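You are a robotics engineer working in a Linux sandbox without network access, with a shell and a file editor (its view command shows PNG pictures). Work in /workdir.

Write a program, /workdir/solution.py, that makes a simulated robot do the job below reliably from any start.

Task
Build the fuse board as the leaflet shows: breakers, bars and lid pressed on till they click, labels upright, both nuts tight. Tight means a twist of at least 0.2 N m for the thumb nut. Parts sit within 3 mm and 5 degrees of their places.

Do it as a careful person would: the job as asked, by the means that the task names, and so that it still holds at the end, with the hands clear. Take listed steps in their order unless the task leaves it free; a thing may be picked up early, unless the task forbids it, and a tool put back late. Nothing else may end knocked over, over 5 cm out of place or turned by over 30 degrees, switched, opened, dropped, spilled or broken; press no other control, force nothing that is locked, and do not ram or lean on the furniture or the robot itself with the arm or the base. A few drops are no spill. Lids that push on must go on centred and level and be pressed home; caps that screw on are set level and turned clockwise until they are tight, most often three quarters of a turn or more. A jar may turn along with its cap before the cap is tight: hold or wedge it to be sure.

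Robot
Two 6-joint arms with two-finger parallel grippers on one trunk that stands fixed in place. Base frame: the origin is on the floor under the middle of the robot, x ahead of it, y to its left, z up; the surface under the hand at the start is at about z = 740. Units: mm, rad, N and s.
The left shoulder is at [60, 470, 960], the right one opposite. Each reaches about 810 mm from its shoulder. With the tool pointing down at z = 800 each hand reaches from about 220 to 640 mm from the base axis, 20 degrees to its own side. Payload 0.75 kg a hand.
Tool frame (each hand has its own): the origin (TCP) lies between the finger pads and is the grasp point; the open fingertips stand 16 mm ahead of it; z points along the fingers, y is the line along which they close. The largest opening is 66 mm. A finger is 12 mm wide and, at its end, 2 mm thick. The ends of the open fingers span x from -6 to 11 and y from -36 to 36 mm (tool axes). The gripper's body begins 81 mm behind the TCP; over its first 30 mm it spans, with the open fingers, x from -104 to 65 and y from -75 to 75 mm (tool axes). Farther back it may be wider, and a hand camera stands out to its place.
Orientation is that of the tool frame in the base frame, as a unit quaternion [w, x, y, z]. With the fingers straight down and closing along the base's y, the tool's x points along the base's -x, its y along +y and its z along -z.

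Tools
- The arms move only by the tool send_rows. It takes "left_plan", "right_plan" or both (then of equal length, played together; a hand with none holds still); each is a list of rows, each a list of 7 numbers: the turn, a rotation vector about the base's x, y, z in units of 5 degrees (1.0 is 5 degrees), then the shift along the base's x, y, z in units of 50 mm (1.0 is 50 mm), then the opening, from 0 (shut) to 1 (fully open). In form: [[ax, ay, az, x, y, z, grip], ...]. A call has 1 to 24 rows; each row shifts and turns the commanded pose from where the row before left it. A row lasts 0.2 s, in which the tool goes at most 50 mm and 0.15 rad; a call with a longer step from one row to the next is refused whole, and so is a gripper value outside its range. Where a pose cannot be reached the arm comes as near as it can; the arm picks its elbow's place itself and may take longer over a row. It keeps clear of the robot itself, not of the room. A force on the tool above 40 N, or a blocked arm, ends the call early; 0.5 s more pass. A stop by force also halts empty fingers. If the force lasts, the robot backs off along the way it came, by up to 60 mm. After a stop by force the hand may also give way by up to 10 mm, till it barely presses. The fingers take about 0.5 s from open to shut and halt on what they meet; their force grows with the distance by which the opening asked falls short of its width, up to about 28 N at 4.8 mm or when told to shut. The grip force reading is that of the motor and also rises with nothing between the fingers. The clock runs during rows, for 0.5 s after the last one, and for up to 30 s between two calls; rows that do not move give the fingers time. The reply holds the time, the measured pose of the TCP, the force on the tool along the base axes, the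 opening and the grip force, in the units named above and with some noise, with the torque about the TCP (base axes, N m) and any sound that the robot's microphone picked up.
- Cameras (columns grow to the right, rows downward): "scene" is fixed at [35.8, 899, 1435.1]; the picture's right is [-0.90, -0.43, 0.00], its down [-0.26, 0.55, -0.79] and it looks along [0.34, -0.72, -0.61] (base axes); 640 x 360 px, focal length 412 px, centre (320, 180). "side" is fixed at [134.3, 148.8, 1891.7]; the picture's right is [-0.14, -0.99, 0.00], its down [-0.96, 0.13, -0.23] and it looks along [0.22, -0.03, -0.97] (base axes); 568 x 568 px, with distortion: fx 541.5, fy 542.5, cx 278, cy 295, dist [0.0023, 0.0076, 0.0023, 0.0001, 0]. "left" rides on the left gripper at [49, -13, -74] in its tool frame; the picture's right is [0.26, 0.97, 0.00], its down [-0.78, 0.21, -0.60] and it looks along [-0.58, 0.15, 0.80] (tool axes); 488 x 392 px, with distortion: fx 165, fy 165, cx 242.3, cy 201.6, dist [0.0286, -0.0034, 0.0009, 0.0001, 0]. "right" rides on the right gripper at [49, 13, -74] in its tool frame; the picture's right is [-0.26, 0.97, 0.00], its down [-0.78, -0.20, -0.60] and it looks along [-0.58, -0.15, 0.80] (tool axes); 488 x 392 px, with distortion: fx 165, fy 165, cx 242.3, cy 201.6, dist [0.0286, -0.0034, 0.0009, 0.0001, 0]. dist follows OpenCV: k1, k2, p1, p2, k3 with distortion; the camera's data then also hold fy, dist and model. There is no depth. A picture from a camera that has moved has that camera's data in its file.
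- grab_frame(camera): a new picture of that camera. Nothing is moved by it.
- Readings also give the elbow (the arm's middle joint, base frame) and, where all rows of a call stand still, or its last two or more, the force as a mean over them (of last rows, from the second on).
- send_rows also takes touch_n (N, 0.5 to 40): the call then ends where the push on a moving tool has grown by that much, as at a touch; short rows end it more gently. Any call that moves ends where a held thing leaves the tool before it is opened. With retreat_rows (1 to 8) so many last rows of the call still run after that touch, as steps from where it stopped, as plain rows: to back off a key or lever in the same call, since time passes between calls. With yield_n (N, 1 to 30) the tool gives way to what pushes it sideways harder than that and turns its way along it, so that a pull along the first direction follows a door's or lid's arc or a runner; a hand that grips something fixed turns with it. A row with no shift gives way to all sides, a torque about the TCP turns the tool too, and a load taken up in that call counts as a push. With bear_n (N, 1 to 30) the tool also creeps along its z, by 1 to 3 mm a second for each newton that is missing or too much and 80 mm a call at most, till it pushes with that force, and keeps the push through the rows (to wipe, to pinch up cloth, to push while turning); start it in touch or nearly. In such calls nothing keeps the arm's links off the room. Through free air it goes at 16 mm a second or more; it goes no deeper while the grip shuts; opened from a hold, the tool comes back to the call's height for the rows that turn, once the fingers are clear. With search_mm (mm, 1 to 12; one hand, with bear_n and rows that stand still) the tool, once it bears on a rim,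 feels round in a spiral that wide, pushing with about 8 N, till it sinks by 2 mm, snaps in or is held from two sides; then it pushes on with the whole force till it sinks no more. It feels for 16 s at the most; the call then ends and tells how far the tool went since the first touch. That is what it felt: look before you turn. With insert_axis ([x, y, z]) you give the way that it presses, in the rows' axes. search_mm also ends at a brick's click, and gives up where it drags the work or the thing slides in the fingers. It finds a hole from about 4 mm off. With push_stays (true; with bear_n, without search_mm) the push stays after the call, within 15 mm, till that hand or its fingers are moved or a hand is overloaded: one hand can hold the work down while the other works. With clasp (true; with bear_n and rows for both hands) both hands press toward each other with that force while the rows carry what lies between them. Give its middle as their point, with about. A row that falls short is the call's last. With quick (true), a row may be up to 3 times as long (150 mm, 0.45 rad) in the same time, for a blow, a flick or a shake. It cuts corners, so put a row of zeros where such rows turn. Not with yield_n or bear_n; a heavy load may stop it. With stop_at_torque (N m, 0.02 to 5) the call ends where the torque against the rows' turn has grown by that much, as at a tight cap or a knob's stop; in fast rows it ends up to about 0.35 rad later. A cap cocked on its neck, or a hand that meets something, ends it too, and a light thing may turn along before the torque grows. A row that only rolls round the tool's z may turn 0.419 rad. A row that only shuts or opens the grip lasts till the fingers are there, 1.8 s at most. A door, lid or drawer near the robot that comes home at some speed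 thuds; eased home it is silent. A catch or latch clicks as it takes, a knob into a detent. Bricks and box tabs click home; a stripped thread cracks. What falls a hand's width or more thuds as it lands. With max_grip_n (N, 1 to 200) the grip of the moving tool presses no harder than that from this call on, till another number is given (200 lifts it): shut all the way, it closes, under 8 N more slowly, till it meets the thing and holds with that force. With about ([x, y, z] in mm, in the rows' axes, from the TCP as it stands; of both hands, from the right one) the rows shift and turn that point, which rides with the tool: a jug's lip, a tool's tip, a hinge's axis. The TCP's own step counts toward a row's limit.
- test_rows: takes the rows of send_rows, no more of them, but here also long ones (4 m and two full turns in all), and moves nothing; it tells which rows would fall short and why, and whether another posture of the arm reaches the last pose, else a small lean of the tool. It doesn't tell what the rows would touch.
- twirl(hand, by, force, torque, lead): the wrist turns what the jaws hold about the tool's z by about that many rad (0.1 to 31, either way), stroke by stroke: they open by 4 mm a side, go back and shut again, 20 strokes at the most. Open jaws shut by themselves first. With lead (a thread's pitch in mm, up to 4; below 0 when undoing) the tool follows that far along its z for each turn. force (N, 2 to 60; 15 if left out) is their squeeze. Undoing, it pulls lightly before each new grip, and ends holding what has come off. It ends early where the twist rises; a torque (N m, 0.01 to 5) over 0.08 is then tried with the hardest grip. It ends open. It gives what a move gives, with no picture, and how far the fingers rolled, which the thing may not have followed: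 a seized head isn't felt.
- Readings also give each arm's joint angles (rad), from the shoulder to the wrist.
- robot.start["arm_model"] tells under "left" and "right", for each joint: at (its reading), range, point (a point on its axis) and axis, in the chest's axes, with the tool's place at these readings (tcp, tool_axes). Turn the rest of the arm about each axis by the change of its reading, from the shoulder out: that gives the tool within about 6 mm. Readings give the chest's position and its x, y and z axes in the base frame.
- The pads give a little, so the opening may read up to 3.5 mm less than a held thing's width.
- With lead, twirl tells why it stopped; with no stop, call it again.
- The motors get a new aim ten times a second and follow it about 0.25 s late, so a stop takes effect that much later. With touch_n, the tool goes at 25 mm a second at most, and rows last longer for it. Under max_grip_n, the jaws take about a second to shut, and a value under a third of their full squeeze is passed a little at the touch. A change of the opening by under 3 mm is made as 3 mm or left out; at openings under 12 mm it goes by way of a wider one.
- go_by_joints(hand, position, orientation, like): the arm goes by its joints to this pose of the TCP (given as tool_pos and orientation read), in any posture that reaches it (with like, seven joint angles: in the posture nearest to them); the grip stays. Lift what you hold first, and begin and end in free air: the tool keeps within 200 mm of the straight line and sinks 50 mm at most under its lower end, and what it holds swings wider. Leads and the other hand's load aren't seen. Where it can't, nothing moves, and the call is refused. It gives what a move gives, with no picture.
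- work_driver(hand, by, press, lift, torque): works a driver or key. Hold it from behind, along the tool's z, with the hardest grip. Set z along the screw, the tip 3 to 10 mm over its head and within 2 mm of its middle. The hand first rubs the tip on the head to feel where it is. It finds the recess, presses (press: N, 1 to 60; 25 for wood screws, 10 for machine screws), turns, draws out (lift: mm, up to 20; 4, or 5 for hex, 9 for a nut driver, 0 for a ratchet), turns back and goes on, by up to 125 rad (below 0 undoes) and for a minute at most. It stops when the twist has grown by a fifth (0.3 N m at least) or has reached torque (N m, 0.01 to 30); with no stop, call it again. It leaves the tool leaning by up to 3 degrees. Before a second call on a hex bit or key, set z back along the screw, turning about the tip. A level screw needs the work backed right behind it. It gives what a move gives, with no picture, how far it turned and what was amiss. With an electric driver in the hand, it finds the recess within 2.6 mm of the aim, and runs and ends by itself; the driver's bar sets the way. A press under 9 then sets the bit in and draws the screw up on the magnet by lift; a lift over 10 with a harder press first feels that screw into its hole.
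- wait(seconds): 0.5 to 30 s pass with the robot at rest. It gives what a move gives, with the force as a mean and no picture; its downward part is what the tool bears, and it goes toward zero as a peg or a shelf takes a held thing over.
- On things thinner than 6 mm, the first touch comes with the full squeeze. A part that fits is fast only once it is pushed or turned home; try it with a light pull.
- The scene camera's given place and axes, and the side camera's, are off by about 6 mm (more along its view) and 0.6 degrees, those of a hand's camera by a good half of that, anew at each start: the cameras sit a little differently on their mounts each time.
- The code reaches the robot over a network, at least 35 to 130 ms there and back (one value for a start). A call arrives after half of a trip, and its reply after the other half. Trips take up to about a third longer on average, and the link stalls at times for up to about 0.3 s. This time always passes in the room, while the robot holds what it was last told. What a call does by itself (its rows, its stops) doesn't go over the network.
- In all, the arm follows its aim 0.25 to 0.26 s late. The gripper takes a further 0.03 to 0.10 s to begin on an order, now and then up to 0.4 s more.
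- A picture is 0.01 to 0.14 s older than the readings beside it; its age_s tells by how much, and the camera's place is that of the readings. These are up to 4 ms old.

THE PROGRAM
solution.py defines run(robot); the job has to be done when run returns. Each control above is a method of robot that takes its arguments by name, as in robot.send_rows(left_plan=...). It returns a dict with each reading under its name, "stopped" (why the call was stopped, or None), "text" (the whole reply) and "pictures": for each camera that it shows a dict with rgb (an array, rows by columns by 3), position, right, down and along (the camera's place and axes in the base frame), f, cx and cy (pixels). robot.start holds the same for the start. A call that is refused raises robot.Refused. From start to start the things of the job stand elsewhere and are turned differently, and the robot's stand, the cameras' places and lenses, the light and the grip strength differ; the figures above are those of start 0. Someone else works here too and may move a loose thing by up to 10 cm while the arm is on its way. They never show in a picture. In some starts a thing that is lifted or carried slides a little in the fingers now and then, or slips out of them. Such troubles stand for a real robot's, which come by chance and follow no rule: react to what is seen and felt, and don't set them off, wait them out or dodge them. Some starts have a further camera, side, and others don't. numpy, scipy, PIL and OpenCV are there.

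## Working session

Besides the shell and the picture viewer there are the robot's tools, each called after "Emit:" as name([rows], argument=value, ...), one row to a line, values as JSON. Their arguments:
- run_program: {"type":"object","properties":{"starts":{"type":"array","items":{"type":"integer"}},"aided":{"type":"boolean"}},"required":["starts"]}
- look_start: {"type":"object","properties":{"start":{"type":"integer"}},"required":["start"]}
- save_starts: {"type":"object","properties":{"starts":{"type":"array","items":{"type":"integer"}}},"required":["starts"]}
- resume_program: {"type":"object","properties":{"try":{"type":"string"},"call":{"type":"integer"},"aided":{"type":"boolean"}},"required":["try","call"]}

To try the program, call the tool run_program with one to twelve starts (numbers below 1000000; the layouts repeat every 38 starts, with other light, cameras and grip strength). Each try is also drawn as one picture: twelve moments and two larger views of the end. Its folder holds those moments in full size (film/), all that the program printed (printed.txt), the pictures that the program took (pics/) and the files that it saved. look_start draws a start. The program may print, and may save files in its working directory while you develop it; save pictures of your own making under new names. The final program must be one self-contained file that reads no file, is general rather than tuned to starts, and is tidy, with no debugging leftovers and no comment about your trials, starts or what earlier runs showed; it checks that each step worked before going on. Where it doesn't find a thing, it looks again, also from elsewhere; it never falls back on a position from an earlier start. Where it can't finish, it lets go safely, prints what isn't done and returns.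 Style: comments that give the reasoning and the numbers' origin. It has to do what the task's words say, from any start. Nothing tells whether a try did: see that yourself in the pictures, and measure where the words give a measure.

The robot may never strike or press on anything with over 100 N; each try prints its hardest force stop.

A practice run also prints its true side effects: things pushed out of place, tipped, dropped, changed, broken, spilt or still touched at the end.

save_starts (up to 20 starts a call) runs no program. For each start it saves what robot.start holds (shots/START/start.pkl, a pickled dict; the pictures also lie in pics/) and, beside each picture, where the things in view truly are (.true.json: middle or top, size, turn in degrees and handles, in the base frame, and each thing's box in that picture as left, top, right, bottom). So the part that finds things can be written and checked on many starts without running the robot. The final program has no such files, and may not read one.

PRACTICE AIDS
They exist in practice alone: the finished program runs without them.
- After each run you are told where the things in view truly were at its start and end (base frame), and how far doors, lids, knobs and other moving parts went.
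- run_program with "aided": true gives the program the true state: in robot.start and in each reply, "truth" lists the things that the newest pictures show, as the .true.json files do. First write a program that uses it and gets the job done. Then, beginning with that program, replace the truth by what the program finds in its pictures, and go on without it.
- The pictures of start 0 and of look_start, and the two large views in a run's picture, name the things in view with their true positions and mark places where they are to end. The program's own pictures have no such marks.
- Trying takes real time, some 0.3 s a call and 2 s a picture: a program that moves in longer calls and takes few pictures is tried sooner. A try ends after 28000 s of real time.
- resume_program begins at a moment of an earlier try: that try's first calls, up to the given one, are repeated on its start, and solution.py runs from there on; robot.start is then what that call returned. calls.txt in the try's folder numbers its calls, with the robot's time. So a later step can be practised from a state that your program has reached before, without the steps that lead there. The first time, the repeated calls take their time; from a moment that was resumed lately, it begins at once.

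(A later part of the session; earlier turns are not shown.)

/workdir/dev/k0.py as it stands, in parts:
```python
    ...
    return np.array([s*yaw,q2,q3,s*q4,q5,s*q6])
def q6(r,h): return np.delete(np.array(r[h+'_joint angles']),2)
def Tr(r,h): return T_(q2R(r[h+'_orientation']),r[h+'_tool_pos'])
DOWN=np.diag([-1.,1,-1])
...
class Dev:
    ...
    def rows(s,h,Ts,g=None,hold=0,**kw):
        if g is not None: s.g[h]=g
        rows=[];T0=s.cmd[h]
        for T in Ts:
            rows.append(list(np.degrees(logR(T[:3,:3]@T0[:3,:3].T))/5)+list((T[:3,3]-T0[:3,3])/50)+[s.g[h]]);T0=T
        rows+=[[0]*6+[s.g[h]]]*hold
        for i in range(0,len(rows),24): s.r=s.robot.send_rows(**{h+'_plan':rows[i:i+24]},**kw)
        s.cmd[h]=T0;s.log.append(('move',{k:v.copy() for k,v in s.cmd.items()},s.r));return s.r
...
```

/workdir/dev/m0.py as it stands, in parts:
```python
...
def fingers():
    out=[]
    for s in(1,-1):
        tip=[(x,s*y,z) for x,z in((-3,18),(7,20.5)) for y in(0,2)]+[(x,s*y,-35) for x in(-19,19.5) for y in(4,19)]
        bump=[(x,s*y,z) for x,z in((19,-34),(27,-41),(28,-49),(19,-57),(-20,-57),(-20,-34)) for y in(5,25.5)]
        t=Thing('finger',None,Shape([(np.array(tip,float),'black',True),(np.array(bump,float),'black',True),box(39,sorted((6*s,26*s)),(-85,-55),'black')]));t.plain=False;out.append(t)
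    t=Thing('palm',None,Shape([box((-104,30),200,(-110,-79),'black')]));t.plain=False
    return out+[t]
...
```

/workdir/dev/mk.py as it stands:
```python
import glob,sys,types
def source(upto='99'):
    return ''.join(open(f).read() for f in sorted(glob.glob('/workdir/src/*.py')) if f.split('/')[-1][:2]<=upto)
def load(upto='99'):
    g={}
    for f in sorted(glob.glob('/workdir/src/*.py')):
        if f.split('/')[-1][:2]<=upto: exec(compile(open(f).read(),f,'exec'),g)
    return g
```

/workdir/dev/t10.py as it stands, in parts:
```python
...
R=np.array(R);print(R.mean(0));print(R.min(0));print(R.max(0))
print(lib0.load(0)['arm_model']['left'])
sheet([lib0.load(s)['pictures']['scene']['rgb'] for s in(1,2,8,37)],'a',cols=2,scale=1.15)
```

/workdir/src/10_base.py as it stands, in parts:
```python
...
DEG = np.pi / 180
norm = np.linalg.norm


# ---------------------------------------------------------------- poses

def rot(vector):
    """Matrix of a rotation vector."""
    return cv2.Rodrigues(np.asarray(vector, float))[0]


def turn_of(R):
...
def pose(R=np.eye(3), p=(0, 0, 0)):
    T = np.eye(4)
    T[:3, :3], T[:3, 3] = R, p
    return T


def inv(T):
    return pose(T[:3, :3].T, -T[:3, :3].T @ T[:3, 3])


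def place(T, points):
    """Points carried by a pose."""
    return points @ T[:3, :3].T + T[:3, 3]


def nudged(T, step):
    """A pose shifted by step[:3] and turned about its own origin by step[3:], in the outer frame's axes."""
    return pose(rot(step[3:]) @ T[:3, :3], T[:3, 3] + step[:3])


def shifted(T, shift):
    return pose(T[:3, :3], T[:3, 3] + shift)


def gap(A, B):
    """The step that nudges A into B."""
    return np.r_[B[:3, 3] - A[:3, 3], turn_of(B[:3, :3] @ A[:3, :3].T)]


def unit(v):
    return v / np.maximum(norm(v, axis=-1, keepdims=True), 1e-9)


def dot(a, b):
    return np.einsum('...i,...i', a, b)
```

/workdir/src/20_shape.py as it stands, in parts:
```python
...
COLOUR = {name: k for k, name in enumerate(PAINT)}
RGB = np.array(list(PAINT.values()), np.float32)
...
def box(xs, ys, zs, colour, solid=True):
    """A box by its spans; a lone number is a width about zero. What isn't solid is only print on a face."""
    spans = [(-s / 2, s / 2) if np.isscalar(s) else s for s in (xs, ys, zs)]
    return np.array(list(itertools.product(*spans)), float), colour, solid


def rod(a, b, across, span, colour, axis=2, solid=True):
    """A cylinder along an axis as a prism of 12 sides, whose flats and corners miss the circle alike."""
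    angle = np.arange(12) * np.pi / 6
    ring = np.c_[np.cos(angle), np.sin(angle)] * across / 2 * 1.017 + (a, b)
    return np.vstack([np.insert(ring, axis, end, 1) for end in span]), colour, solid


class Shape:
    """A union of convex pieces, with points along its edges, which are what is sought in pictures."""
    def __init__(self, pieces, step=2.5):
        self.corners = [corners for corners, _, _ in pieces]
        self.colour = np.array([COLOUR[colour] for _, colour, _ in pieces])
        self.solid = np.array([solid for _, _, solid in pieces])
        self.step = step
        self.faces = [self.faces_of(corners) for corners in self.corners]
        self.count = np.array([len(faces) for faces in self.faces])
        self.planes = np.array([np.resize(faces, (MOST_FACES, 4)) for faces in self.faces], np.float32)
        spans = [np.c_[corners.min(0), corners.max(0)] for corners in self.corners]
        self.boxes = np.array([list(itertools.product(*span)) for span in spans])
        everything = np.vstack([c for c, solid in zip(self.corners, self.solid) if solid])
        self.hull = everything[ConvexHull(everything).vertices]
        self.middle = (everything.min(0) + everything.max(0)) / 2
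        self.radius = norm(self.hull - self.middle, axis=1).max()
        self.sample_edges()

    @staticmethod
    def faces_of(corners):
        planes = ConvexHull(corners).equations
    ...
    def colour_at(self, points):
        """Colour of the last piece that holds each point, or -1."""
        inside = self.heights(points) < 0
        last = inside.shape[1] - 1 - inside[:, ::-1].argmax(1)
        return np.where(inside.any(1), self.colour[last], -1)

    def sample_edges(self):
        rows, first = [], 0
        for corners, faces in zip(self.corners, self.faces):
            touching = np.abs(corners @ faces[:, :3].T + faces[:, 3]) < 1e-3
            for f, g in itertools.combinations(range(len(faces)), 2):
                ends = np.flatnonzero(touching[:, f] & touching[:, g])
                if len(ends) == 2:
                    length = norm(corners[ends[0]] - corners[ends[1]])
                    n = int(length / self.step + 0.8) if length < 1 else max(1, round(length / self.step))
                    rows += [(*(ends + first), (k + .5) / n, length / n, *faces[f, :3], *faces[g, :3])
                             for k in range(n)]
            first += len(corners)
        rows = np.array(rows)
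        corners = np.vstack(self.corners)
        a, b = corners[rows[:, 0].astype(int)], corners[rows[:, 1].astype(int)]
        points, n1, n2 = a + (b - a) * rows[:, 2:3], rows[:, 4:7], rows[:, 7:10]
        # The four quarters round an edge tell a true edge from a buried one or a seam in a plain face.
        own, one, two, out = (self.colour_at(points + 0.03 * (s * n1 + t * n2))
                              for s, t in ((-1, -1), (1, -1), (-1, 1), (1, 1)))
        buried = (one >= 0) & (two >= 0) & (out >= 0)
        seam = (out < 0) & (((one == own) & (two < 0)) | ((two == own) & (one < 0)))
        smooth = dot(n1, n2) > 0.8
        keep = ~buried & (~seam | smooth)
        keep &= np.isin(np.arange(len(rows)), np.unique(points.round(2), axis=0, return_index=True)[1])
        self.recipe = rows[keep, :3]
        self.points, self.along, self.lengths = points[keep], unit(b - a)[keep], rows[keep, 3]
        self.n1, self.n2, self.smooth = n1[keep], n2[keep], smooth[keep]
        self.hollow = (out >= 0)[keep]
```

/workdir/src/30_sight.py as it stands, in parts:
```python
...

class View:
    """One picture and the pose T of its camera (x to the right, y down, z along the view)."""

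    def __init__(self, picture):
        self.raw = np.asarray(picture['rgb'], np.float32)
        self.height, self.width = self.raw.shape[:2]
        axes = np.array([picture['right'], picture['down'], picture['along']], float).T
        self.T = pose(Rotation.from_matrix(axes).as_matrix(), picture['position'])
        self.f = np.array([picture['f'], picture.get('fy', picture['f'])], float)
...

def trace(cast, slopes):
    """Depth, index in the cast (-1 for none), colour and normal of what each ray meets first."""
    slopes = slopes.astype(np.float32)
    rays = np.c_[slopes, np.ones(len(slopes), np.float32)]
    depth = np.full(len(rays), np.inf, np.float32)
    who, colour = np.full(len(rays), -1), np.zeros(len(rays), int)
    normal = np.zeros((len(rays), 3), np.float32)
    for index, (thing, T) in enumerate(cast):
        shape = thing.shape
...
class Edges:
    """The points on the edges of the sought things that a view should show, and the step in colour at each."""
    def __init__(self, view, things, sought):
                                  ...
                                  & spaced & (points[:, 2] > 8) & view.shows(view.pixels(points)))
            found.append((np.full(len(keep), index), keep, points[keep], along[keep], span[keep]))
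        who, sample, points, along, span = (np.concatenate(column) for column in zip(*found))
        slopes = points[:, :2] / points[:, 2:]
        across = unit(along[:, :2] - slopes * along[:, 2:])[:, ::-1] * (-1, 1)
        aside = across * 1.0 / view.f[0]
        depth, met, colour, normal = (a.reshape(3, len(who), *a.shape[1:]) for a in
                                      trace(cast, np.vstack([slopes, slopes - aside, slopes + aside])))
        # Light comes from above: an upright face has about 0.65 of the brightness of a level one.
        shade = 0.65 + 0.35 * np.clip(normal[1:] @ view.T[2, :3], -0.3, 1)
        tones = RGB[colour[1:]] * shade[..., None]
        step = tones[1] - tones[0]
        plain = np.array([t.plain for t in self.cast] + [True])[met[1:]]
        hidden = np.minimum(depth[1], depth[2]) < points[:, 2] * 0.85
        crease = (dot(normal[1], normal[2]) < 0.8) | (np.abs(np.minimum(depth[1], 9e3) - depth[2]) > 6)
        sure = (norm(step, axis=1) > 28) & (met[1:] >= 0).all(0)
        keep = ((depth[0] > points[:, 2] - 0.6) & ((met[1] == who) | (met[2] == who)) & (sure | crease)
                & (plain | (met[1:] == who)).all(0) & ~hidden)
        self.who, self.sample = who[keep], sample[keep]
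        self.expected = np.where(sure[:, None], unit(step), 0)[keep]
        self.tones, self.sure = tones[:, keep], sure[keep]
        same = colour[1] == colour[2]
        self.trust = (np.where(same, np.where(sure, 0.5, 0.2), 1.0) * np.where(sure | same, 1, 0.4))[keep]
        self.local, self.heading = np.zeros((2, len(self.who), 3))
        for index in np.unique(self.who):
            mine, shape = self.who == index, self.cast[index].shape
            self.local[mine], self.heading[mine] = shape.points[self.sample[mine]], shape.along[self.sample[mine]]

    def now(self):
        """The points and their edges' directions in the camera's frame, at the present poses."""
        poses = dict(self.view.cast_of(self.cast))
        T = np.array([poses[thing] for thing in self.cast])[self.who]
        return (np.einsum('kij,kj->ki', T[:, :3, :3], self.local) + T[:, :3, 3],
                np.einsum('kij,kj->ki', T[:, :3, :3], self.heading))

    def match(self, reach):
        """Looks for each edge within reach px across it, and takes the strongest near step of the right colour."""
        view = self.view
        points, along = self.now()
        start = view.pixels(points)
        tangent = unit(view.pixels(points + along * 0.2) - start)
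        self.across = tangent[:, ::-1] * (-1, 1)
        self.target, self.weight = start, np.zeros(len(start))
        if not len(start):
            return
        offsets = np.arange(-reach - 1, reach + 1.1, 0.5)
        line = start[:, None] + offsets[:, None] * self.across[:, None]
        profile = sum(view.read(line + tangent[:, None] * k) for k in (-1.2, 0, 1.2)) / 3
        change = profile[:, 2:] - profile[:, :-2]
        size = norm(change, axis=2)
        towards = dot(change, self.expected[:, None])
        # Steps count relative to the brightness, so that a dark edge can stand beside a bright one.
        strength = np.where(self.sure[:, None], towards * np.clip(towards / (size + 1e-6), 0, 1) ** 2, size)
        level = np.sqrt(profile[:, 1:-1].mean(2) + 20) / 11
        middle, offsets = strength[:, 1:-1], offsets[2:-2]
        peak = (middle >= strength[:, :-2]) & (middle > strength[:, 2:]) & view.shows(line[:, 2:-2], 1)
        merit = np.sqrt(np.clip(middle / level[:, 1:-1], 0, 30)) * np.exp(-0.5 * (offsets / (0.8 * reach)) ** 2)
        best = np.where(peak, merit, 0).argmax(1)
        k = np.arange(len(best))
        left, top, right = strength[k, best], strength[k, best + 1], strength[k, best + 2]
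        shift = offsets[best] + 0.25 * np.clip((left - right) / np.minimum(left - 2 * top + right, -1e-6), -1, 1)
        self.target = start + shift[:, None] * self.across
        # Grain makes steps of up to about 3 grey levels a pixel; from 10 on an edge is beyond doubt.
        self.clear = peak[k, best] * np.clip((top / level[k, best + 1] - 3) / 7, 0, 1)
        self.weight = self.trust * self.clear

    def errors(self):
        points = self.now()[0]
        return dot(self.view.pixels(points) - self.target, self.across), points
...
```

View /workdir/v/a.png

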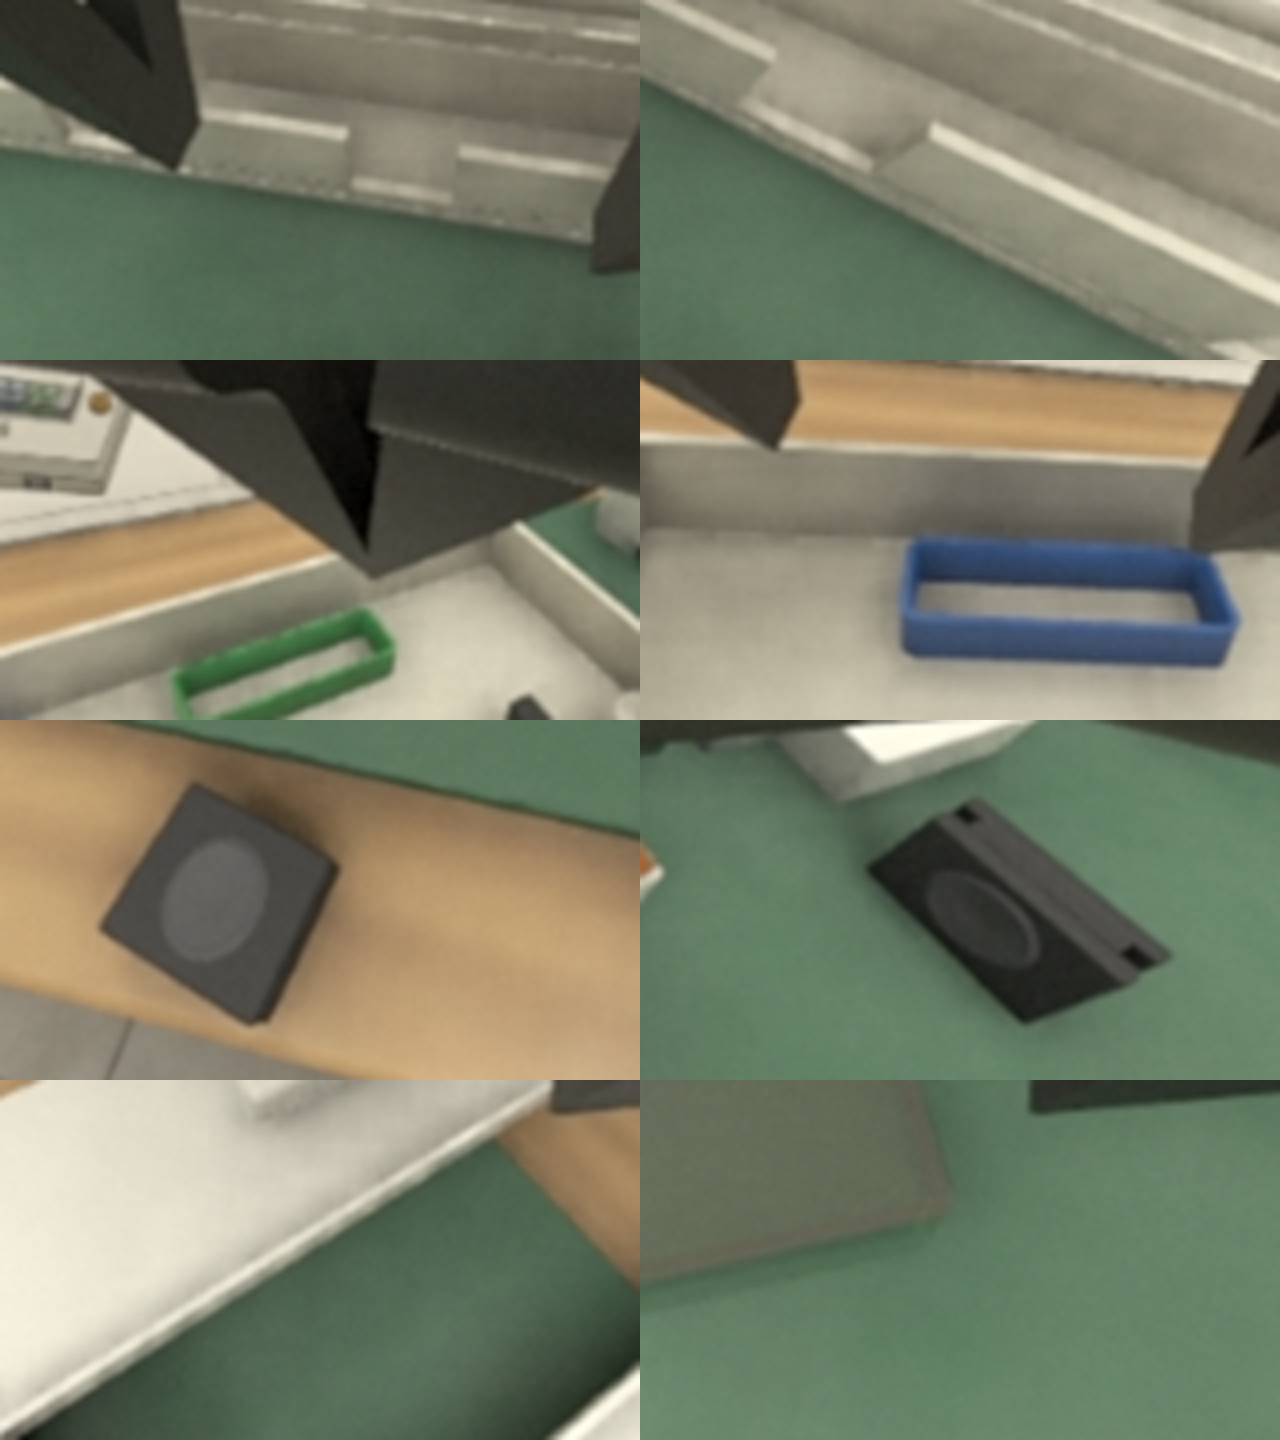

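```bash
cd /workdir; python - <<'E'
import re
s=open('src/10_base.py').read()
s=s.replace('''def rot(vector):
    """Matrix of a rotation vector."""
    return cv2.Rodrigues(np.asarray(vector, float))[0]
''','''def rot(vector):
    """Matrix of a rotation vector, or matrices of several."""
    vector = np.asarray(vector, float)
    return cv2.Rodrigues(vector)[0] if vector.ndim == 1 else Rotation.from_rotvec(vector).as_matrix()
''')
s=s.replace('''    T = np.eye(4)
    T[:3, :3], T[:3, 3] = R, p
    return T


def inv(T):
    return pose(T[:3, :3].T, -T[:3, :3].T @ T[:3, 3])


def place(T, points):
    """Points carried by a pose."""
    return points @ T[:3, :3].T + T[:3, 3]
''','''    """A pose as a 4 x 4 matrix. This and the functions below also take stacks of poses."""
    T = np.zeros(np.broadcast_shapes(np.shape(R)[:-2], np.shape(p)[:-1]) + (4, 4))
    T[..., :3, :3], T[..., :3, 3], T[..., 3, 3] = R, p, 1
    return T


def inv(T):
    R = T[..., :3, :3].swapaxes(-1, -2)
    return pose(R, -(R @ T[..., :3, 3:])[..., 0])


def place(T, points):
    """Points carried by a pose."""
    shift = T[:3, 3] if T.ndim == 2 else T[:, None, :3, 3] if np.ndim(points) > 1 else T[:, :3, 3]
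    return points @ T[..., :3, :3].swapaxes(-1, -2) + shift
''')
s=s.replace("pose(rot(step[3:]) @ T[:3, :3], T[:3, 3] + step[:3])","pose(rot(step[..., 3:]) @ T[..., :3, :3], T[..., :3, 3] + step[..., :3])")
s=s.replace("return pose(T[:3, :3], T[:3, 3] + shift)","return pose(T[..., :3, :3], T[..., :3, 3] + shift)")
s=s.replace("norm = np.linalg.norm\n","norm = np.linalg.norm\ndice = np.random.default_rng(0)\n")
s=s.replace('''def dot(a, b):
    return np.einsum('...i,...i', a, b)
''','''def dot(a, b):
    return np.einsum('...i,...i', a, b)


def spreads(shift, degrees):
    """Six standard deviations of a pose, from one or three in mm and one or three in degrees."""
    return np.r_[np.broadcast_to(shift, 3), np.broadcast_to(degrees, 3) * DEG]


def climb(score, starts, spread, rounds, keep=12, brood=40, settle=lambda poses: poses):
    """Random search for the poses that score best: the leaders breed in ever smaller steps. Best first."""
    poses, marks = starts, score(starts)
    for k in range(rounds):
        leaders = np.argsort(-marks)[:keep]
        parents = np.repeat(poses[leaders], brood, 0)
        young = settle(nudged(parents, dice.normal(size=(len(parents), 6)) * spread * 0.65 ** k))
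        poses, marks = np.vstack([poses[leaders], young]), np.r_[marks[leaders], score(young)]
    order = np.argsort(-marks)
    return poses[order], marks[order]
''')
open('src/10_base.py','w').write(s)
s=open('src/20_shape.py').read()
s=s.replace('''        self.sample_edges()

''','''        self.sample_edges()
        self.sample_faces()

''',1)
s=s.replace('''        self.recipe = rows[keep, :3]
''','''        self.recipe = rows[keep, :3]
''')
s=s.rstrip('\n')+'''

    def sample_faces(self, wanted=170):
        """Spots on the outside, each with its normal, its colour and the area that it stands for."""
        hulls = [ConvexHull(corners) for corners in self.corners]
        triangles = np.vstack([hull.points[hull.simplices] for hull in hulls])
        normals = np.vstack([hull.equations[:, :3] for hull in hulls])
        areas = norm(np.cross(triangles[:, 1] - triangles[:, 0], triangles[:, 2] - triangles[:, 0]), axis=1) / 2
        # Small pieces, which tell a part's way round, get more than their share of spots.
        share = np.sqrt(areas) / np.sqrt(areas).sum()
        chosen = np.searchsorted(np.cumsum(share), (np.arange(wanted) + 0.5) / wanted)
        spots = np.einsum('kj,kji->ki', dice.dirichlet((2, 2, 2), wanted), triangles[chosen])
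        outside = self.colour_at(spots + 0.05 * normals[chosen]) < 0
        chosen, self.spots = chosen[outside], spots[outside]
        self.facing, self.areas = normals[chosen], (areas / share / wanted)[chosen]
        self.tints = self.colour_at(self.spots - 0.01 * self.facing)


'''
open('src/20_shape.py','w').write(s)
E
cat > src/25_parts.py <<'E'
# ---------------------------------------------------------------- the things of the job
# All places are given in the housing's frame: its origin is in the middle of the housing's underside, on the
# mat; x points away from the robot, y to its left. A part's own frame is that of its seat, with the origin in
# the middle of its underside. The sizes (mm) were measured by fitting these shapes to hand camera pictures.

FLOOR, WALL_TOP, SILL, BOSS_TOP, STUD_TOP = 3, 27, 7, 19, 72.3
STUDS, NOTCHES, SOCKETS = (122, -122), (70, 0, -70), (48, -48)
NOTCH_X, SOCKET_X, TROUGH_X, TROUGH_FLOOR = -85.3, 63.7, -50.4, 28
MAT = (-232, 106.6), (-404, 463), (-8, 0)
TABLE = (-271, 420), (-566, 850), (-38, -8)
NOSE_TOP, COVER_TOP, FIN_X, NUT_HEIGHT = 67.3, 34.4, 54.8, 16


def both(span):
    return span, (-span[1], -span[0])


def fence(xs, ys, zs, thick, colour):
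    """Four walls whose outsides span xs and ys."""
    return [box((xs[0], xs[0] + thick), ys, zs, colour), box((xs[1] - thick, xs[1]), ys, zs, colour),
            box(xs, (ys[0], ys[0] + thick), zs, colour), box(xs, (ys[1] - thick, ys[1]), zs, colour)]


def housing_pieces():
    front, ends = (-87, -83.7), [140] + [y + side for y in NOTCHES for side in (11.6, -11.6)] + [-140]
    trough = (TROUGH_X - 8.6, TROUGH_X + 8.6), (-85.7, 85.7)
    pieces = [box(174, 280, (0, FLOOR), 'white'), box((83.7, 87), 280, (0, WALL_TOP), 'white'),
              box(front, 280, (0, SILL), 'white'), box(35.6, 180.8, (FLOOR, 10.6), 'steel'),
              box(*trough, (FLOOR, TROUGH_FLOOR), 'white'), *fence(*trough, (TROUGH_FLOOR, 36.5), 2.5, 'white')]
    pieces += [box(front, ends[k:k + 2], (0, WALL_TOP), 'white') for k in (0, 2, 4, 6)]
    pieces += [box(174, ys, (0, WALL_TOP), 'white') for ys in both((136.7, 140))]
    pieces += [box(39.2, ys, (FLOOR, 20.4), 'black') for ys in both((90.4, 97.6))]
    for y in STUDS:
        pieces += [rod(0, y, 18, (FLOOR, BOSS_TOP), 'white'), rod(0, y, 6, (BOSS_TOP, STUD_TOP), 'white')]
    for y, colour in zip(SOCKETS, ('blue', 'green')):
        pieces += fence((SOCKET_X - 10, SOCKET_X + 10), (y - 31, y + 31), (FLOOR, 12), 2, colour)
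    return pieces


def module_pieces(slots, colour):
    """A module for the rail, whose slots are 18 mm apart. Its label is on the far side, its lever on the near."""
    width = 18 * slots - 1.5
    pieces = [box(80.7, width, (7.4, 47.3), 'white'), box(44.2, width, (47.3, NOSE_TOP), colour)]
    pieces += [box(xs, width, (0, 7.4), 'white') for xs in both((18.3, 40.35))]
    if colour != 'grey':
        pieces += [box((-13.4, -6.4), width - 4, (NOSE_TOP, 75.7), 'black'),
                   box((7.9, 18.3), width - 0.3, (NOSE_TOP, NOSE_TOP + 0.1), 'white', solid=False)]
    return pieces


def bar_pieces(colour):
    return [box(13.4, 55.5, (0, 26.4), colour), box(7.8, 52, (26.4, 33.4), 'brass')]


def tube_pieces(across, bore, height, colour):
    return [rod(0, 0, across, (0, height), colour), rod(0, 0, bore, (-0.1, height + 0.1), 'hole', solid=False)]


def cover_pieces():
    plate = (COVER_TOP - 2.5, COVER_TOP)
    pieces = [box(174, ys, plate, 'white') for ys in both((90.3, 139.8))]
    pieces += [box(xs, 279.6, plate, 'white') for xs in both((23.3, 87))]
    pieces += fence((-87, 87), (-139.8, 139.8), (0, COVER_TOP), 3, 'white')
    pieces += fence((-25.8, 25.8), (-92.8, 92.8), (COVER_TOP, 39.5), 2.5, 'white')
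    pieces += [box(xs, 61.7, (COVER_TOP, 47.6), 'white') for xs in both((FIN_X - 4.2, FIN_X + 4.2))]
    return pieces + [rod(0, y, 7.4, (COVER_TOP - 1, COVER_TOP + 0.1), 'hole', solid=False) for y in STUDS]


def comb_pieces():
    copper = (22.6, 23.8)
    return ([box(9.8, 163, (0, 22.6), 'white'), box(8, 161, copper, 'copper')]
            + [box((4, 21.1), (y - 3.6, y + 3.6), copper, 'copper') for y in range(-63, 64, 18)])


def leaflet_pieces():
    """An A3 card that leans back by 30 degrees; its origin is in the middle of its foot."""
    corners, colour, solid = box((0, 2), 422, (0, 299), 'white')
    return [(corners @ rot(Y * 30 * DEG).T, colour, solid)]


def finger_pieces(side):
    """A finger in the tool's frame, with y counted from its pad."""
    def slab(*levels):
        return np.array([(x, side * y, z) for xs, ys, z in levels for x in xs for y in ys], float), 'black', True
    waist = (-20.7, 17.8), (5, 23.1), -35
    return ([slab(((-2.35, 7.55), (0, 1.4), 15.75), waist)],
            [slab(waist, ((-28.5, 18), (6.5, 24), -57)), box(41, (7 * side, 24.5 * side), (-85, -56), 'black'),
             rod(17, -48, 22, (3.5 * side, 25.5 * side), 'black', axis=1)])


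MODULES = {'main': (2, 'red'), 'trip': (2, 'yellow'), 'orange': (1, 'orange'), 'blue': (1, 'blue'),
           'green': (1, 'green'), 'blank': (1, 'grey')}
SHAPES = {
    'housing': Shape(housing_pieces(), 3.5), 'leaflet': Shape(leaflet_pieces(), 10),
    'mat': Shape([box(*MAT, 'mat')], 8), 'table': Shape([box(*TABLE, 'wood')], 10),
    **{kind: Shape(module_pieces(*sort), 2) for kind, sort in MODULES.items()},
    'neutral': Shape(bar_pieces('blue'), 2), 'earth': Shape(bar_pieces('green'), 2),
    'grommet': Shape([box(xs, 28.5, (0, 22.4), 'black') for xs in both((2.4, 6.3))]
                     + [box(4.8, 22, (3, 22.4), 'black')], 1.5),
    'sleeve': Shape(tube_pieces(15.8, 9.3, 39.8, 'black'), 1.5),
    'nut': Shape(tube_pieces(25.3, 6, NUT_HEIGHT, 'brass'), 1.5),
    'comb': Shape(comb_pieces(), 2.5), 'cover': Shape(cover_pieces(), 4),
    'lid': Shape([box(57.3, 191.2, (0, 24), 'smoke')], 4),
    'palm': Shape([box(46, 150, (-111, -81), 'black')], 20),
    **{('blade', side): Shape(finger_pieces(side)[0], 2) for side in (1, -1)},
    **{('knuckle', side): Shape(finger_pieces(side)[1], 20) for side in (1, -1)},
}


E
python - <<'E'
s=open('/workdir/src/30_sight.py').read()
i=s.index('class View:');j=s.index('def trace(')
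s=s[:i]+'''class Frame:
    """A pose that is fixed to a parent's, or to the housing's if it has none."""

    def __init__(self, local=None, parent=None):
        self.local, self.parent = local, parent

    @property
    def T(self):
        return self.local if self.parent is None else self.parent.T @ self.local

    def correct(self, step):
        self.local = nudged(self.local, step)

    def twists(self):
        """How each number of a correction moves this frame: the shift at the origin and the turn, by columns."""
        axes = np.eye(3) if self.parent is None else self.parent.T[:3, :3]
        return np.block([[axes, np.cross(self.T[:3, 3], axes.T).T], [np.zeros((3, 3)), axes]])


class Thing(Frame):
    """A frame with a shape. It is plain if that shape is exact, so that edges which pass behind it are of use."""

    def __init__(self, kind, local=None, parent=None, plain=True):
        super().__init__(local, parent)
        self.kind, self.shape, self.plain = kind, SHAPES[kind], plain

    @property
    def middle(self):
        return place(self.T, self.shape.middle)


def camera_pose(picture):
    """Where a picture's camera is said to be in the base frame, with x to the right, y down and z along."""
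    axes = np.array([picture['right'], picture['down'], picture['along']], float).T
    return pose(Rotation.from_matrix(axes).as_matrix(), picture['position'])


class View:
    """One picture, with the frame of its camera and the things that only this picture shows: the fingers."""

    def __init__(self, picture, camera, gain, riders=()):
        self.raw = np.asarray(picture['rgb'], np.uint8)
        self.height, self.width = self.raw.shape[:2]
        self.camera, self.riders = camera, list(riders)
        self.f = np.array([picture['f'], picture.get('fy', picture['f'])], float)
        self.centre = np.array([picture['cx'], picture['cy']], float)
        self.dist = np.array(picture.get('dist', np.zeros(5)), float)
        self.balance(gain)

    @property
    def T(self):
        return self.camera.T

    def balance(self, gain):
        self.gain = np.asarray(gain, np.float32)
        self.image = cv2.GaussianBlur(self.raw * self.gain, (0, 0), 0.6)

    def freeze(self):
        """Pins the camera and its riders where they are now, so that the picture stays of use later."""
        self.camera = Frame(self.T)
        self.riders = [Thing(rider.kind, rider.T, plain=False) for rider in self.riders]

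    def pixels(self, points):
        """Pixels of points in the camera's frame; those far out of view stay out of it."""
        xy = points[..., :2] / np.maximum(points[..., 2:], 1e-3)
        x, y = xy[..., 0], xy[..., 1]
        k1, k2, p1, p2, k3 = self.dist.tolist()
        xx, yy = np.minimum(x * x, 4.5), np.minimum(y * y, 4.5)
        r2 = np.minimum(xx + yy, 4.5)
        radial = 1 + r2 * (k1 + r2 * (k2 + r2 * k3))
        skew = 2 * np.clip(x * y, -2.25, 2.25)
        (fx, fy), (cx, cy) = self.f.tolist(), self.centre.tolist()
        return np.stack([(x * radial + p1 * skew + p2 * (r2 + 2 * xx)) * fx + cx,
                         (y * radial + p2 * skew + p1 * (r2 + 2 * yy)) * fy + cy], -1)

    def project(self, points):
        return self.pixels(place(inv(self.T), points))

    def slopes(self, pixels):
        """The rays through pixels, as x / z and y / z."""
        K = np.array([[self.f[0], 0, self.centre[0]], [0, self.f[1], self.centre[1]], [0, 0, 1]])
        return cv2.undistortPoints(np.asarray(pixels, float).reshape(-1, 1, 2), K, self.dist)[:, 0]

    def shows(self, pixels, margin=3):
        u, v = pixels[..., 0], pixels[..., 1]
        return (u >= margin) & (v >= margin) & (u <= self.width - 1 - margin) & (v <= self.height - 1 - margin)

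    def read(self, pixels, image=None):
        """Interpolated values at an array (rows, columns, 2) of pixels."""
        return cv2.remap(self.image if image is None else image, pixels.astype(np.float32), None,
                         cv2.INTER_LINEAR, borderMode=cv2.BORDER_REPLICATE)

    def cast_of(self, things):
        """(thing, pose in the camera's frame) for the riders and for those things whose place is known."""
        back = inv(self.T)
        return [(thing, back @ thing.T) for thing in [*things, *self.riders] if thing.local is not None]

    def render(self, things, stride):
        """Pixels of a grid, and the depth, colour and shaded tone that the things should have there."""
        grid = np.stack(np.meshgrid(np.arange(0, self.width, stride), np.arange(0, self.height, stride)), -1)
        depth, _, colour, normal = trace(self.cast_of(things), self.slopes(grid))
        shape = grid.shape[:2]
        return grid, depth.reshape(shape), colour.reshape(shape), self.tones(colour, normal).reshape(*shape, 3)

    def tones(self, colour, normal):
        """Light comes from above: an upright face has about 0.65 of the brightness of a level one."""
        return RGB[colour] * (0.65 + 0.35 * np.clip(normal @ self.T[2, :3], -0.3, 1))[..., None]


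'''+s[j:]
s=s.replace('''        # Light comes from above: an upright face has about 0.65 of the brightness of a level one.
        shade = 0.65 + 0.35 * np.clip(normal[1:] @ view.T[2, :3], -0.3, 1)
        tones = RGB[colour[1:]] * shade[..., None]
''','''        tones = view.tones(colour[1:], normal[1:])
''')
s=s.replace('''        sure = (norm(step, axis=1) > 28) & (met[1:] >= 0).all(0)
''','''        # What lies behind all known things may have any colour, but is at least brighter than a black one.
        sure = (norm(step, axis=1) > 28) & ((met[1:] >= 0).all(0) | (colour[1:] == COLOUR['black']).any(0))
''')
i=s.index('    def now(self):')
s=s[:i]+'''    def now(self):
        """The points and their edges' directions in the camera's frame, at the present poses."""
        back = inv(self.view.T)
        T = np.array([back @ thing.T for thing in self.cast])[self.who]
        return (np.einsum('kij,kj->ki', T[:, :3, :3], self.local) + T[:, :3, 3],
                np.einsum('kij,kj->ki', T[:, :3, :3], self.heading))

    def aim(self):
        """Where the points should show, and the directions along and across their edges there."""
        points, along = self.now()
        start = self.view.pixels(points)
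        tangent = unit(self.view.pixels(points + along * 0.2) - start)
        self.across = tangent[:, ::-1] * (-1, 1)
        return points, start, tangent

    def match(self, spread):
        """Looks across each edge, about spread px far, for the strongest near step of the right colour."""
        view = self.view
        _, start, tangent = self.aim()
        self.target, self.weight = start, np.zeros(len(start))
        if not len(start):
            return
        spread = np.broadcast_to(spread, len(start))[:, None]
        reach = np.ceil(1.3 * spread.max())
        offsets = np.arange(-reach - 1, reach + 1.1, 0.5)
        line = start[:, None] + offsets[:, None] * self.across[:, None]
        profile = sum(view.read(line + tangent[:, None] * k) for k in (-1.2, 0, 1.2)) / 3
        change = profile[:, 2:] - profile[:, :-2]
        size = np.sqrt(dot(change, change))
        towards = dot(change, self.expected[:, None])
        strength = np.where(self.sure[:, None], towards * np.clip(towards / (size + 1e-6), 0, 1) ** 2, size)
        # Steps count relative to the brightness, so that a dark edge can stand beside a bright one.
        level = np.sqrt(profile[:, 1:-1] @ np.full(3, 1 / 3) + 20) / 11
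        middle, offsets = strength[:, 1:-1], offsets[2:-2]
        peak = ((middle >= strength[:, :-2]) & (middle > strength[:, 2:]) & view.shows(line[:, 2:-2], 1)
                & (np.abs(offsets) <= 1.4 * spread))
        merit = np.sqrt(np.clip(middle / level[:, 1:-1], 0, 30)) * np.exp(-0.5 * (offsets / spread) ** 2)
        best = np.where(peak, merit, 0).argmax(1)
        k = np.arange(len(best))
        left, top, right = strength[k, best], strength[k, best + 1], strength[k, best + 2]
        shift = offsets[best] + 0.25 * np.clip((left - right) / np.minimum(left - 2 * top + right, -1e-6), -1, 1)
        self.target = start + shift[:, None] * self.across
        # Grain makes steps of up to about 3 grey levels a pixel; from 10 on an edge is beyond doubt.
        self.weight = self.trust * peak[k, best] * np.clip((top / level[k, best + 1] - 3) / 7, 0, 1)

    def errors(self):
        """Each point's distance in px from its match, and how a twist of its thing changes that."""
        points, T = self.now()[0], self.view.T
        pull = self.across * self.view.f
        pull = np.c_[pull, -dot(pull, points[:, :2]) / points[:, 2]] / points[:, 2:] @ T[:3, :3].T
        return (dot(self.view.pixels(points) - self.target, self.across),
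                np.c_[pull, np.cross(place(T, points), pull)])

    def agreement(self, thing):
        """How much edge of a thing should show, and how much of it is found within about a pixel."""
        if not len(self.who) or thing not in self.cast:
            return np.zeros(2)
        mine = self.who == self.cast.index(thing)
        return np.array([self.trust[mine].sum(),
                         self.weight[mine] @ np.exp(-0.5 * (self.errors()[0][mine] / 0.8) ** 2)])

    def contrast(self, moves, blur):
        """For each move of all points in the camera's frame: how well their steps show in the blurred picture."""
        view, points = self.view, self.aim()[0]
        some = np.flatnonzero(self.sure)
        some = some[::len(some) // 260 + 1]
        soft = cv2.GaussianBlur(view.image, (0, 0), blur)
        pixels, aside = view.pixels(place(moves, points[some]).astype(np.float32)), self.across[some] * blur
        change = view.read(pixels + aside, soft) - view.read(pixels - aside, soft)
        towards = dot(change, self.expected[some])
        clear = np.tanh(towards / 50) * (towards ** 2 / (dot(change, change) + 1))
        return (clear * view.shows(pixels)) @ self.trust[some] / max(self.trust[some].sum(), 1e-6)


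'''
s=s.replace("self.tones, self.sure = tones[:, keep], sure[keep]","self.sure = sure[keep]")
open('/workdir/src/30_sight.py','w').write(s)
E
cat > src/35_belief.py <<'E'
# ---------------------------------------------------------------- what is known, and how well

class Belief:
    """A Kalman filter over the corrections of frames. The frames hold the means; this holds their covariance."""

    def __init__(self):
        self.slots, self.P, self.moved = {}, np.zeros((0, 0)), np.zeros(0)

    def admit(self, frame, spread):
        """Takes a frame in, or forgets all that was known of it, and leaves it uncertain by spread."""
        if frame not in self.slots:
            self.slots[frame] = slice(len(self.P), len(self.P) + len(spread))
            self.P, self.moved = np.pad(self.P, (0, len(spread))), np.pad(self.moved, (0, len(spread)))
        slot = self.slots[frame]
        self.P[slot], self.P[:, slot] = 0, 0
        self.loosen(frame, spread)

    def loosen(self, frame, spread):
        slot = self.slots[frame]
        self.P[slot, slot] += np.diag(np.square(spread))

    def twists(self, frame):
        """How each unknown moves a frame, through its own pose or those of its parents."""
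        J = np.zeros((6, len(self.P)))
        while frame is not None:
            if frame in self.slots:
                J[:, self.slots[frame]] = frame.twists()
            frame = frame.parent
        return J

    def doubt(self, frame, other, point):
        """The standard deviation in mm of a point on one frame, seen from another."""
        J = self.twists(frame) - self.twists(other)
        J = J[:3] + np.cross(J[3:].T, point).T
        return np.sqrt(np.trace(J @ self.P @ J.T))

    def apply(self, step):
        for frame, slot in self.slots.items():
            if frame.local is not None:
                frame.correct(step[slot])
        self.moved += step

    def lead(self, frame, other, T):
        """Starts the next fit with frame at pose T relative to other, by the likeliest corrections."""
        for _ in range(3):
            J, p = self.twists(frame) - self.twists(other), frame.T[:3, 3]
            J[:3] += np.cross(J[3:].T, p).T
            slack = np.diag(spreads(0.3, 0.1) ** 2)
            wanted = gap(frame.T, T if other is None else other.T @ T)
            self.apply(self.P @ J.T @ np.linalg.solve(J @ self.P @ J.T + slack, wanted))

    def fit(self, views, things, sought, widest=10.0, rounds=3):
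        """Corrects all frames till the edges of the sought things lie on those in the views. Returns the edges."""
        eye, H = np.eye(len(self.P)), np.zeros_like(self.P)
        for k in range(rounds):
            if k in (0, rounds - 1):
                edges = [Edges(view, things, sought) for view in views]
            # The search is as wide as a point's place is in doubt, and narrows to 1.7 px in the last round.
            widths = [1.7 * (self.widths(e, widest) / 1.7) ** (1 - k / (rounds - 1)) for e in edges]
            for e, width in zip(edges, widths):
                e.match(width)
            for _ in range(3):
                H, b = np.zeros_like(self.P), np.zeros(len(self.P))
                for e, width in zip(edges, widths):
                    self.gather(e, width, H, b)
                self.apply(np.linalg.solve(eye + self.P @ H, self.P @ (b + H @ self.moved)) - self.moved)
        self.P = np.linalg.solve(eye + self.P @ H, self.P)
        self.P = (self.P + self.P.T) / 2
        self.moved[:] = 0
        return edges

    def widths(self, edges, widest):
        edges.target = edges.aim()[1]
        J, camera = edges.errors()[1], self.twists(edges.view.camera)
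        variance = np.zeros(len(J))
        for index in np.unique(edges.who):
            D, mine = self.twists(edges.cast[index]) - camera, edges.who == index
            variance[mine] = dot(J[mine] @ (D @ self.P @ D.T), J[mine])
        return np.clip(2 * np.sqrt(variance + 0.6), 1.7, widest)

    def gather(self, edges, width, H, b):
        """Adds one picture's share to the normal equations, thing by thing."""
        (error, J), camera = edges.errors(), self.twists(edges.view.camera)
        # Neighbouring points err alike, so each counts as if good to 0.7 px; far matches count ever less.
        weight = edges.weight / 0.7 ** 2 / (1 + (error / (0.5 * width)) ** 2) ** 2
        for index in np.unique(edges.who):
            thing, mine = edges.cast[index], edges.who == index
            D = self.twists(thing) - camera
            info, push = J[mine].T @ (J[mine] * weight[mine, None]), -J[mine].T @ (weight * error)[mine]
            # Light and the shapes' faults bias a thing's edges as a whole, by about 0.15 mm.
            bias = np.diag([0.15] * 3 + [0.15 / thing.shape.radius] * 3)
            bias[:3, 3:] = np.cross(thing.middle, bias[3:, 3:]).T
            damp = np.linalg.inv(np.eye(6) + info @ bias @ bias.T)
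            H += D.T @ (damp @ info) @ D
            b += D.T @ (damp @ push)


E
cat > src/40_arm.py <<'E'
# ---------------------------------------------------------------- the arms

# Links (mm) as robot.start["arm_model"] gives them: the elbow is 300 along and 60 off the upper arm.
SHOULDER, ELBOW, FOREARM, HAND = np.array([60, 470, 960.]), np.array([60, 0, 300.]), 300, 199.7
TOOL_AXES = np.array([[0, 0, 1.], [0, 1, 0], [-1, 0, 0]])
# The joints' ranges less a margin. The elbow is straight at 0.2 rad and the wrist at 0, where neither steers.
LOWEST = np.array([-1.2, -1.6, 0.42, -2.2, 0.22, -2.95])
HIGHEST = np.array([1.9, 1.14, 2.75, 2.2, 2.1, 2.95])
OPEN = 66
# One count of a joint's encoder, of which there are 4096 to the turn.
COUNT = 2 * np.pi / 4096


def spin(axis, angle):
    """Matrices of turns about x, y or z (0, 1, 2)."""
    R = np.zeros(np.shape(angle) + (3, 3))
    a, b = (axis + 1) % 3, (axis + 2) % 3
    R[..., axis, axis] = 1
    R[..., a, a] = R[..., b, b] = np.cos(angle)
    R[..., b, a] = np.sin(angle)
    R[..., a, b] = -R[..., b, a]
    return R


class Tool(Frame):
    """The true pose of a hand. Each joint lies off its reading by a lasting offset and by a smaller part, its
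    wander, which changes as the arm moves; the pictures correct both."""

    def __init__(self, side, base):
        self.side, self.parent = side, base
        self.shoulder = SHOULDER * (1, -side, 1)
        self.q, self.offset, self.wander = np.zeros((3, 6))
        self.known = None, None

    def chain(self, q):
        """The tool's pose in the base frame at joint angles q, the joints' axes and a point on each."""
        s, q = self.side, np.moveaxis(q, -1, 0)
        swivel = spin(2, s * q[0])
        upper = swivel @ spin(1, q[1])
        fore = upper @ spin(1, q[2] - np.pi / 2)
        rolled = fore @ spin(0, s * q[3])
        hand = rolled @ spin(1, q[4])
        elbow = self.shoulder + upper @ ELBOW
        wrist = elbow + fore[..., 0] * FOREARM
        T = pose(hand @ spin(0, s * q[5]) @ TOOL_AXES, wrist + hand[..., 0] * HAND)
        axes = s * swivel[..., 2], swivel[..., 1], swivel[..., 1], s * fore[..., 0], rolled[..., 1], s * hand[..., 0]
        return T, axes, (self.shoulder, self.shoulder, elbow, wrist, wrist, wrist)

    def solve(self, T):
        """Joint angles, elbow up, for poses in the base frame. Out of reach the elbow comes out straight."""
        s, upper = self.side, norm(ELBOW)
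        wrist = T[..., :3, 3] - HAND * T[..., :3, 2] - self.shoulder
        far, yaw = norm(wrist, axis=-1), np.arctan2(wrist[..., 1], wrist[..., 0])
        rise = np.arcsin(wrist[..., 2] / far)
        near_angle = np.arccos(np.clip((upper ** 2 + far ** 2 - FOREARM ** 2) / (2 * upper * far), -1, 1))
        far_angle = np.arccos(np.clip((FOREARM ** 2 + far ** 2 - upper ** 2) / (2 * FOREARM * far), -1, 1))
        lean, pitch = np.pi / 2 - rise - near_angle - np.arctan2(ELBOW[0], ELBOW[2]), far_angle - rise
        M = (spin(2, yaw) @ spin(1, pitch)).swapaxes(-1, -2) @ T[..., :3, :3] @ TOOL_AXES.T
        return np.stack([s * yaw, lean, pitch + np.pi / 2 - lean, s * np.arctan2(M[..., 1, 0], -M[..., 2, 0]),
                         np.arccos(np.clip(M[..., 0, 0], -1, 1)), s * np.arctan2(M[..., 0, 1], M[..., 0, 2])], -1)

    @property
    def local(self):
        q = self.q + self.offset + self.wander
        if self.known[0] != q.tobytes():
            self.known = q.tobytes(), self.chain(q)
        return self.known[1][0]

    def correct(self, step):
        self.offset, self.wander = self.offset + step[:6], self.wander + step[6:]

    def twists(self):
        _, axes, points = self.chain(self.q + self.offset + self.wander)
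        axes = np.array(axes) @ self.parent.T[:3, :3].T
        return np.tile(np.c_[np.cross(place(self.parent.T, np.array(points)), axes), axes].T, 2)

    def at(self, q):
        """Where the hand truly is when its joints read q."""
        return self.parent.T @ self.chain(q + self.offset + self.wander)[0]

    def joints(self, T):
        """What the joints must read for the hand to be truly at T."""
        return self.solve(inv(self.parent.T) @ T) - self.offset - self.wander

    def margin(self, q):
        """How far, in rad, readings q are from the nearest limit; below zero they are beyond it."""
        true = q + self.offset + self.wander
        return np.minimum(np.minimum(q, true) - LOWEST, HIGHEST - q).min(-1)


def read_pose(reply, name):
    w, x, y, z = reply[name + '_orientation']
    return pose(Rotation.from_quat([x, y, z, w]).as_matrix(), reply[name + '_tool_pos'])


def read_joints(reply, name):
    """The six joints that move; the third of the seven readings is a dummy."""
    return np.delete(np.array(reply[name + '_joint angles'], float), 2)


E
cd dev; cat > t15.py <<'E'
import mk;globals().update(mk.load('40'));import pickle,sys;sys.path.insert(0,'..');import lib0
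np.set_printoptions(precision=4,suppress=True,linewidth=200)
L=pickle.load(open('/workdir/runs/004_start0/log.pkl','rb'))
for h,s in(('left',-1),('right',1)):
    t=Tool(s,Frame(np.eye(4)));Q=np.array([read_joints(r,h) for k,c,r in L]);print((Q[3:40:6]/COUNT).round(2))
    M=np.array([inv(t.chain(read_joints(r,h))[0])@camera_pose(r['pictures'][h]) for k,c,r in L if k=='pic' and c==h]);print(M.mean(0),M[:,:3,3].std(0))
    print(np.abs(t.solve(t.chain(Q)[0])-Q).max());print([r['pictures'][h][k] for kk,c,r in L[:5] if c==h for k in('position','right','age_s')])
E
python t15.py
```

```text
[[ 358.54  131.03  973.94    4.56  938.73  355.28]
 [ 438.08  453.07  761.42  -54.76  671.46  234.68]
 [ 540.42  524.78  709.92    0.    608.87   24.12]
 [ 578.23  513.04  763.37  -61.28  676.02  383.32]
 [ 376.8   544.99  747.73   -7.82  492.84   38.46]
 [ 262.72  458.28  756.85   11.08  859.85 -769.24]
 [  44.33  444.59  845.51   -5.87  539.12   47.59]]
[[  0.2569  -0.775   -0.5773  48.9834]
 [  0.9664   0.2066   0.1528 -12.5287]
 [  0.0009  -0.5972   0.8021 -75.0022]
 [  0.       0.       0.       1.    ]] [0.5427 0.6175 0.3515]
2.4980018054066022e-15
[array([ 366.1,  239.5, 1079.8]), array([-0.2527,  0.9674, -0.0108]), 0.045]
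[[ 293.35  -59.32 1226.22    6.52  889.84  178.62]
 [ 292.7   -60.63 1227.53    5.87  888.54  178.62]
 [ 292.7   -61.28 1228.83    5.87  888.54  178.62]
 [ 292.7   -62.58 1228.83    5.87  887.23  178.62]
 [ 292.7   -63.89 1230.13    5.87  887.23  178.62]
 [ 292.7   -64.54 1230.13    5.87  887.23  178.62]
 [ 292.7   -65.84 1230.13    5.87  887.23  178.62]]
[[ -0.2564  -0.7756  -0.5768  49.174 ]
 [  0.9666  -0.2056  -0.1532  13.5502]
 [  0.0002  -0.5968   0.8024 -74.4915]
 [  0.       0.       0.       1.    ]] [0.5479 0.5752 0.548 ]
1.1102230246251565e-15
[]
```

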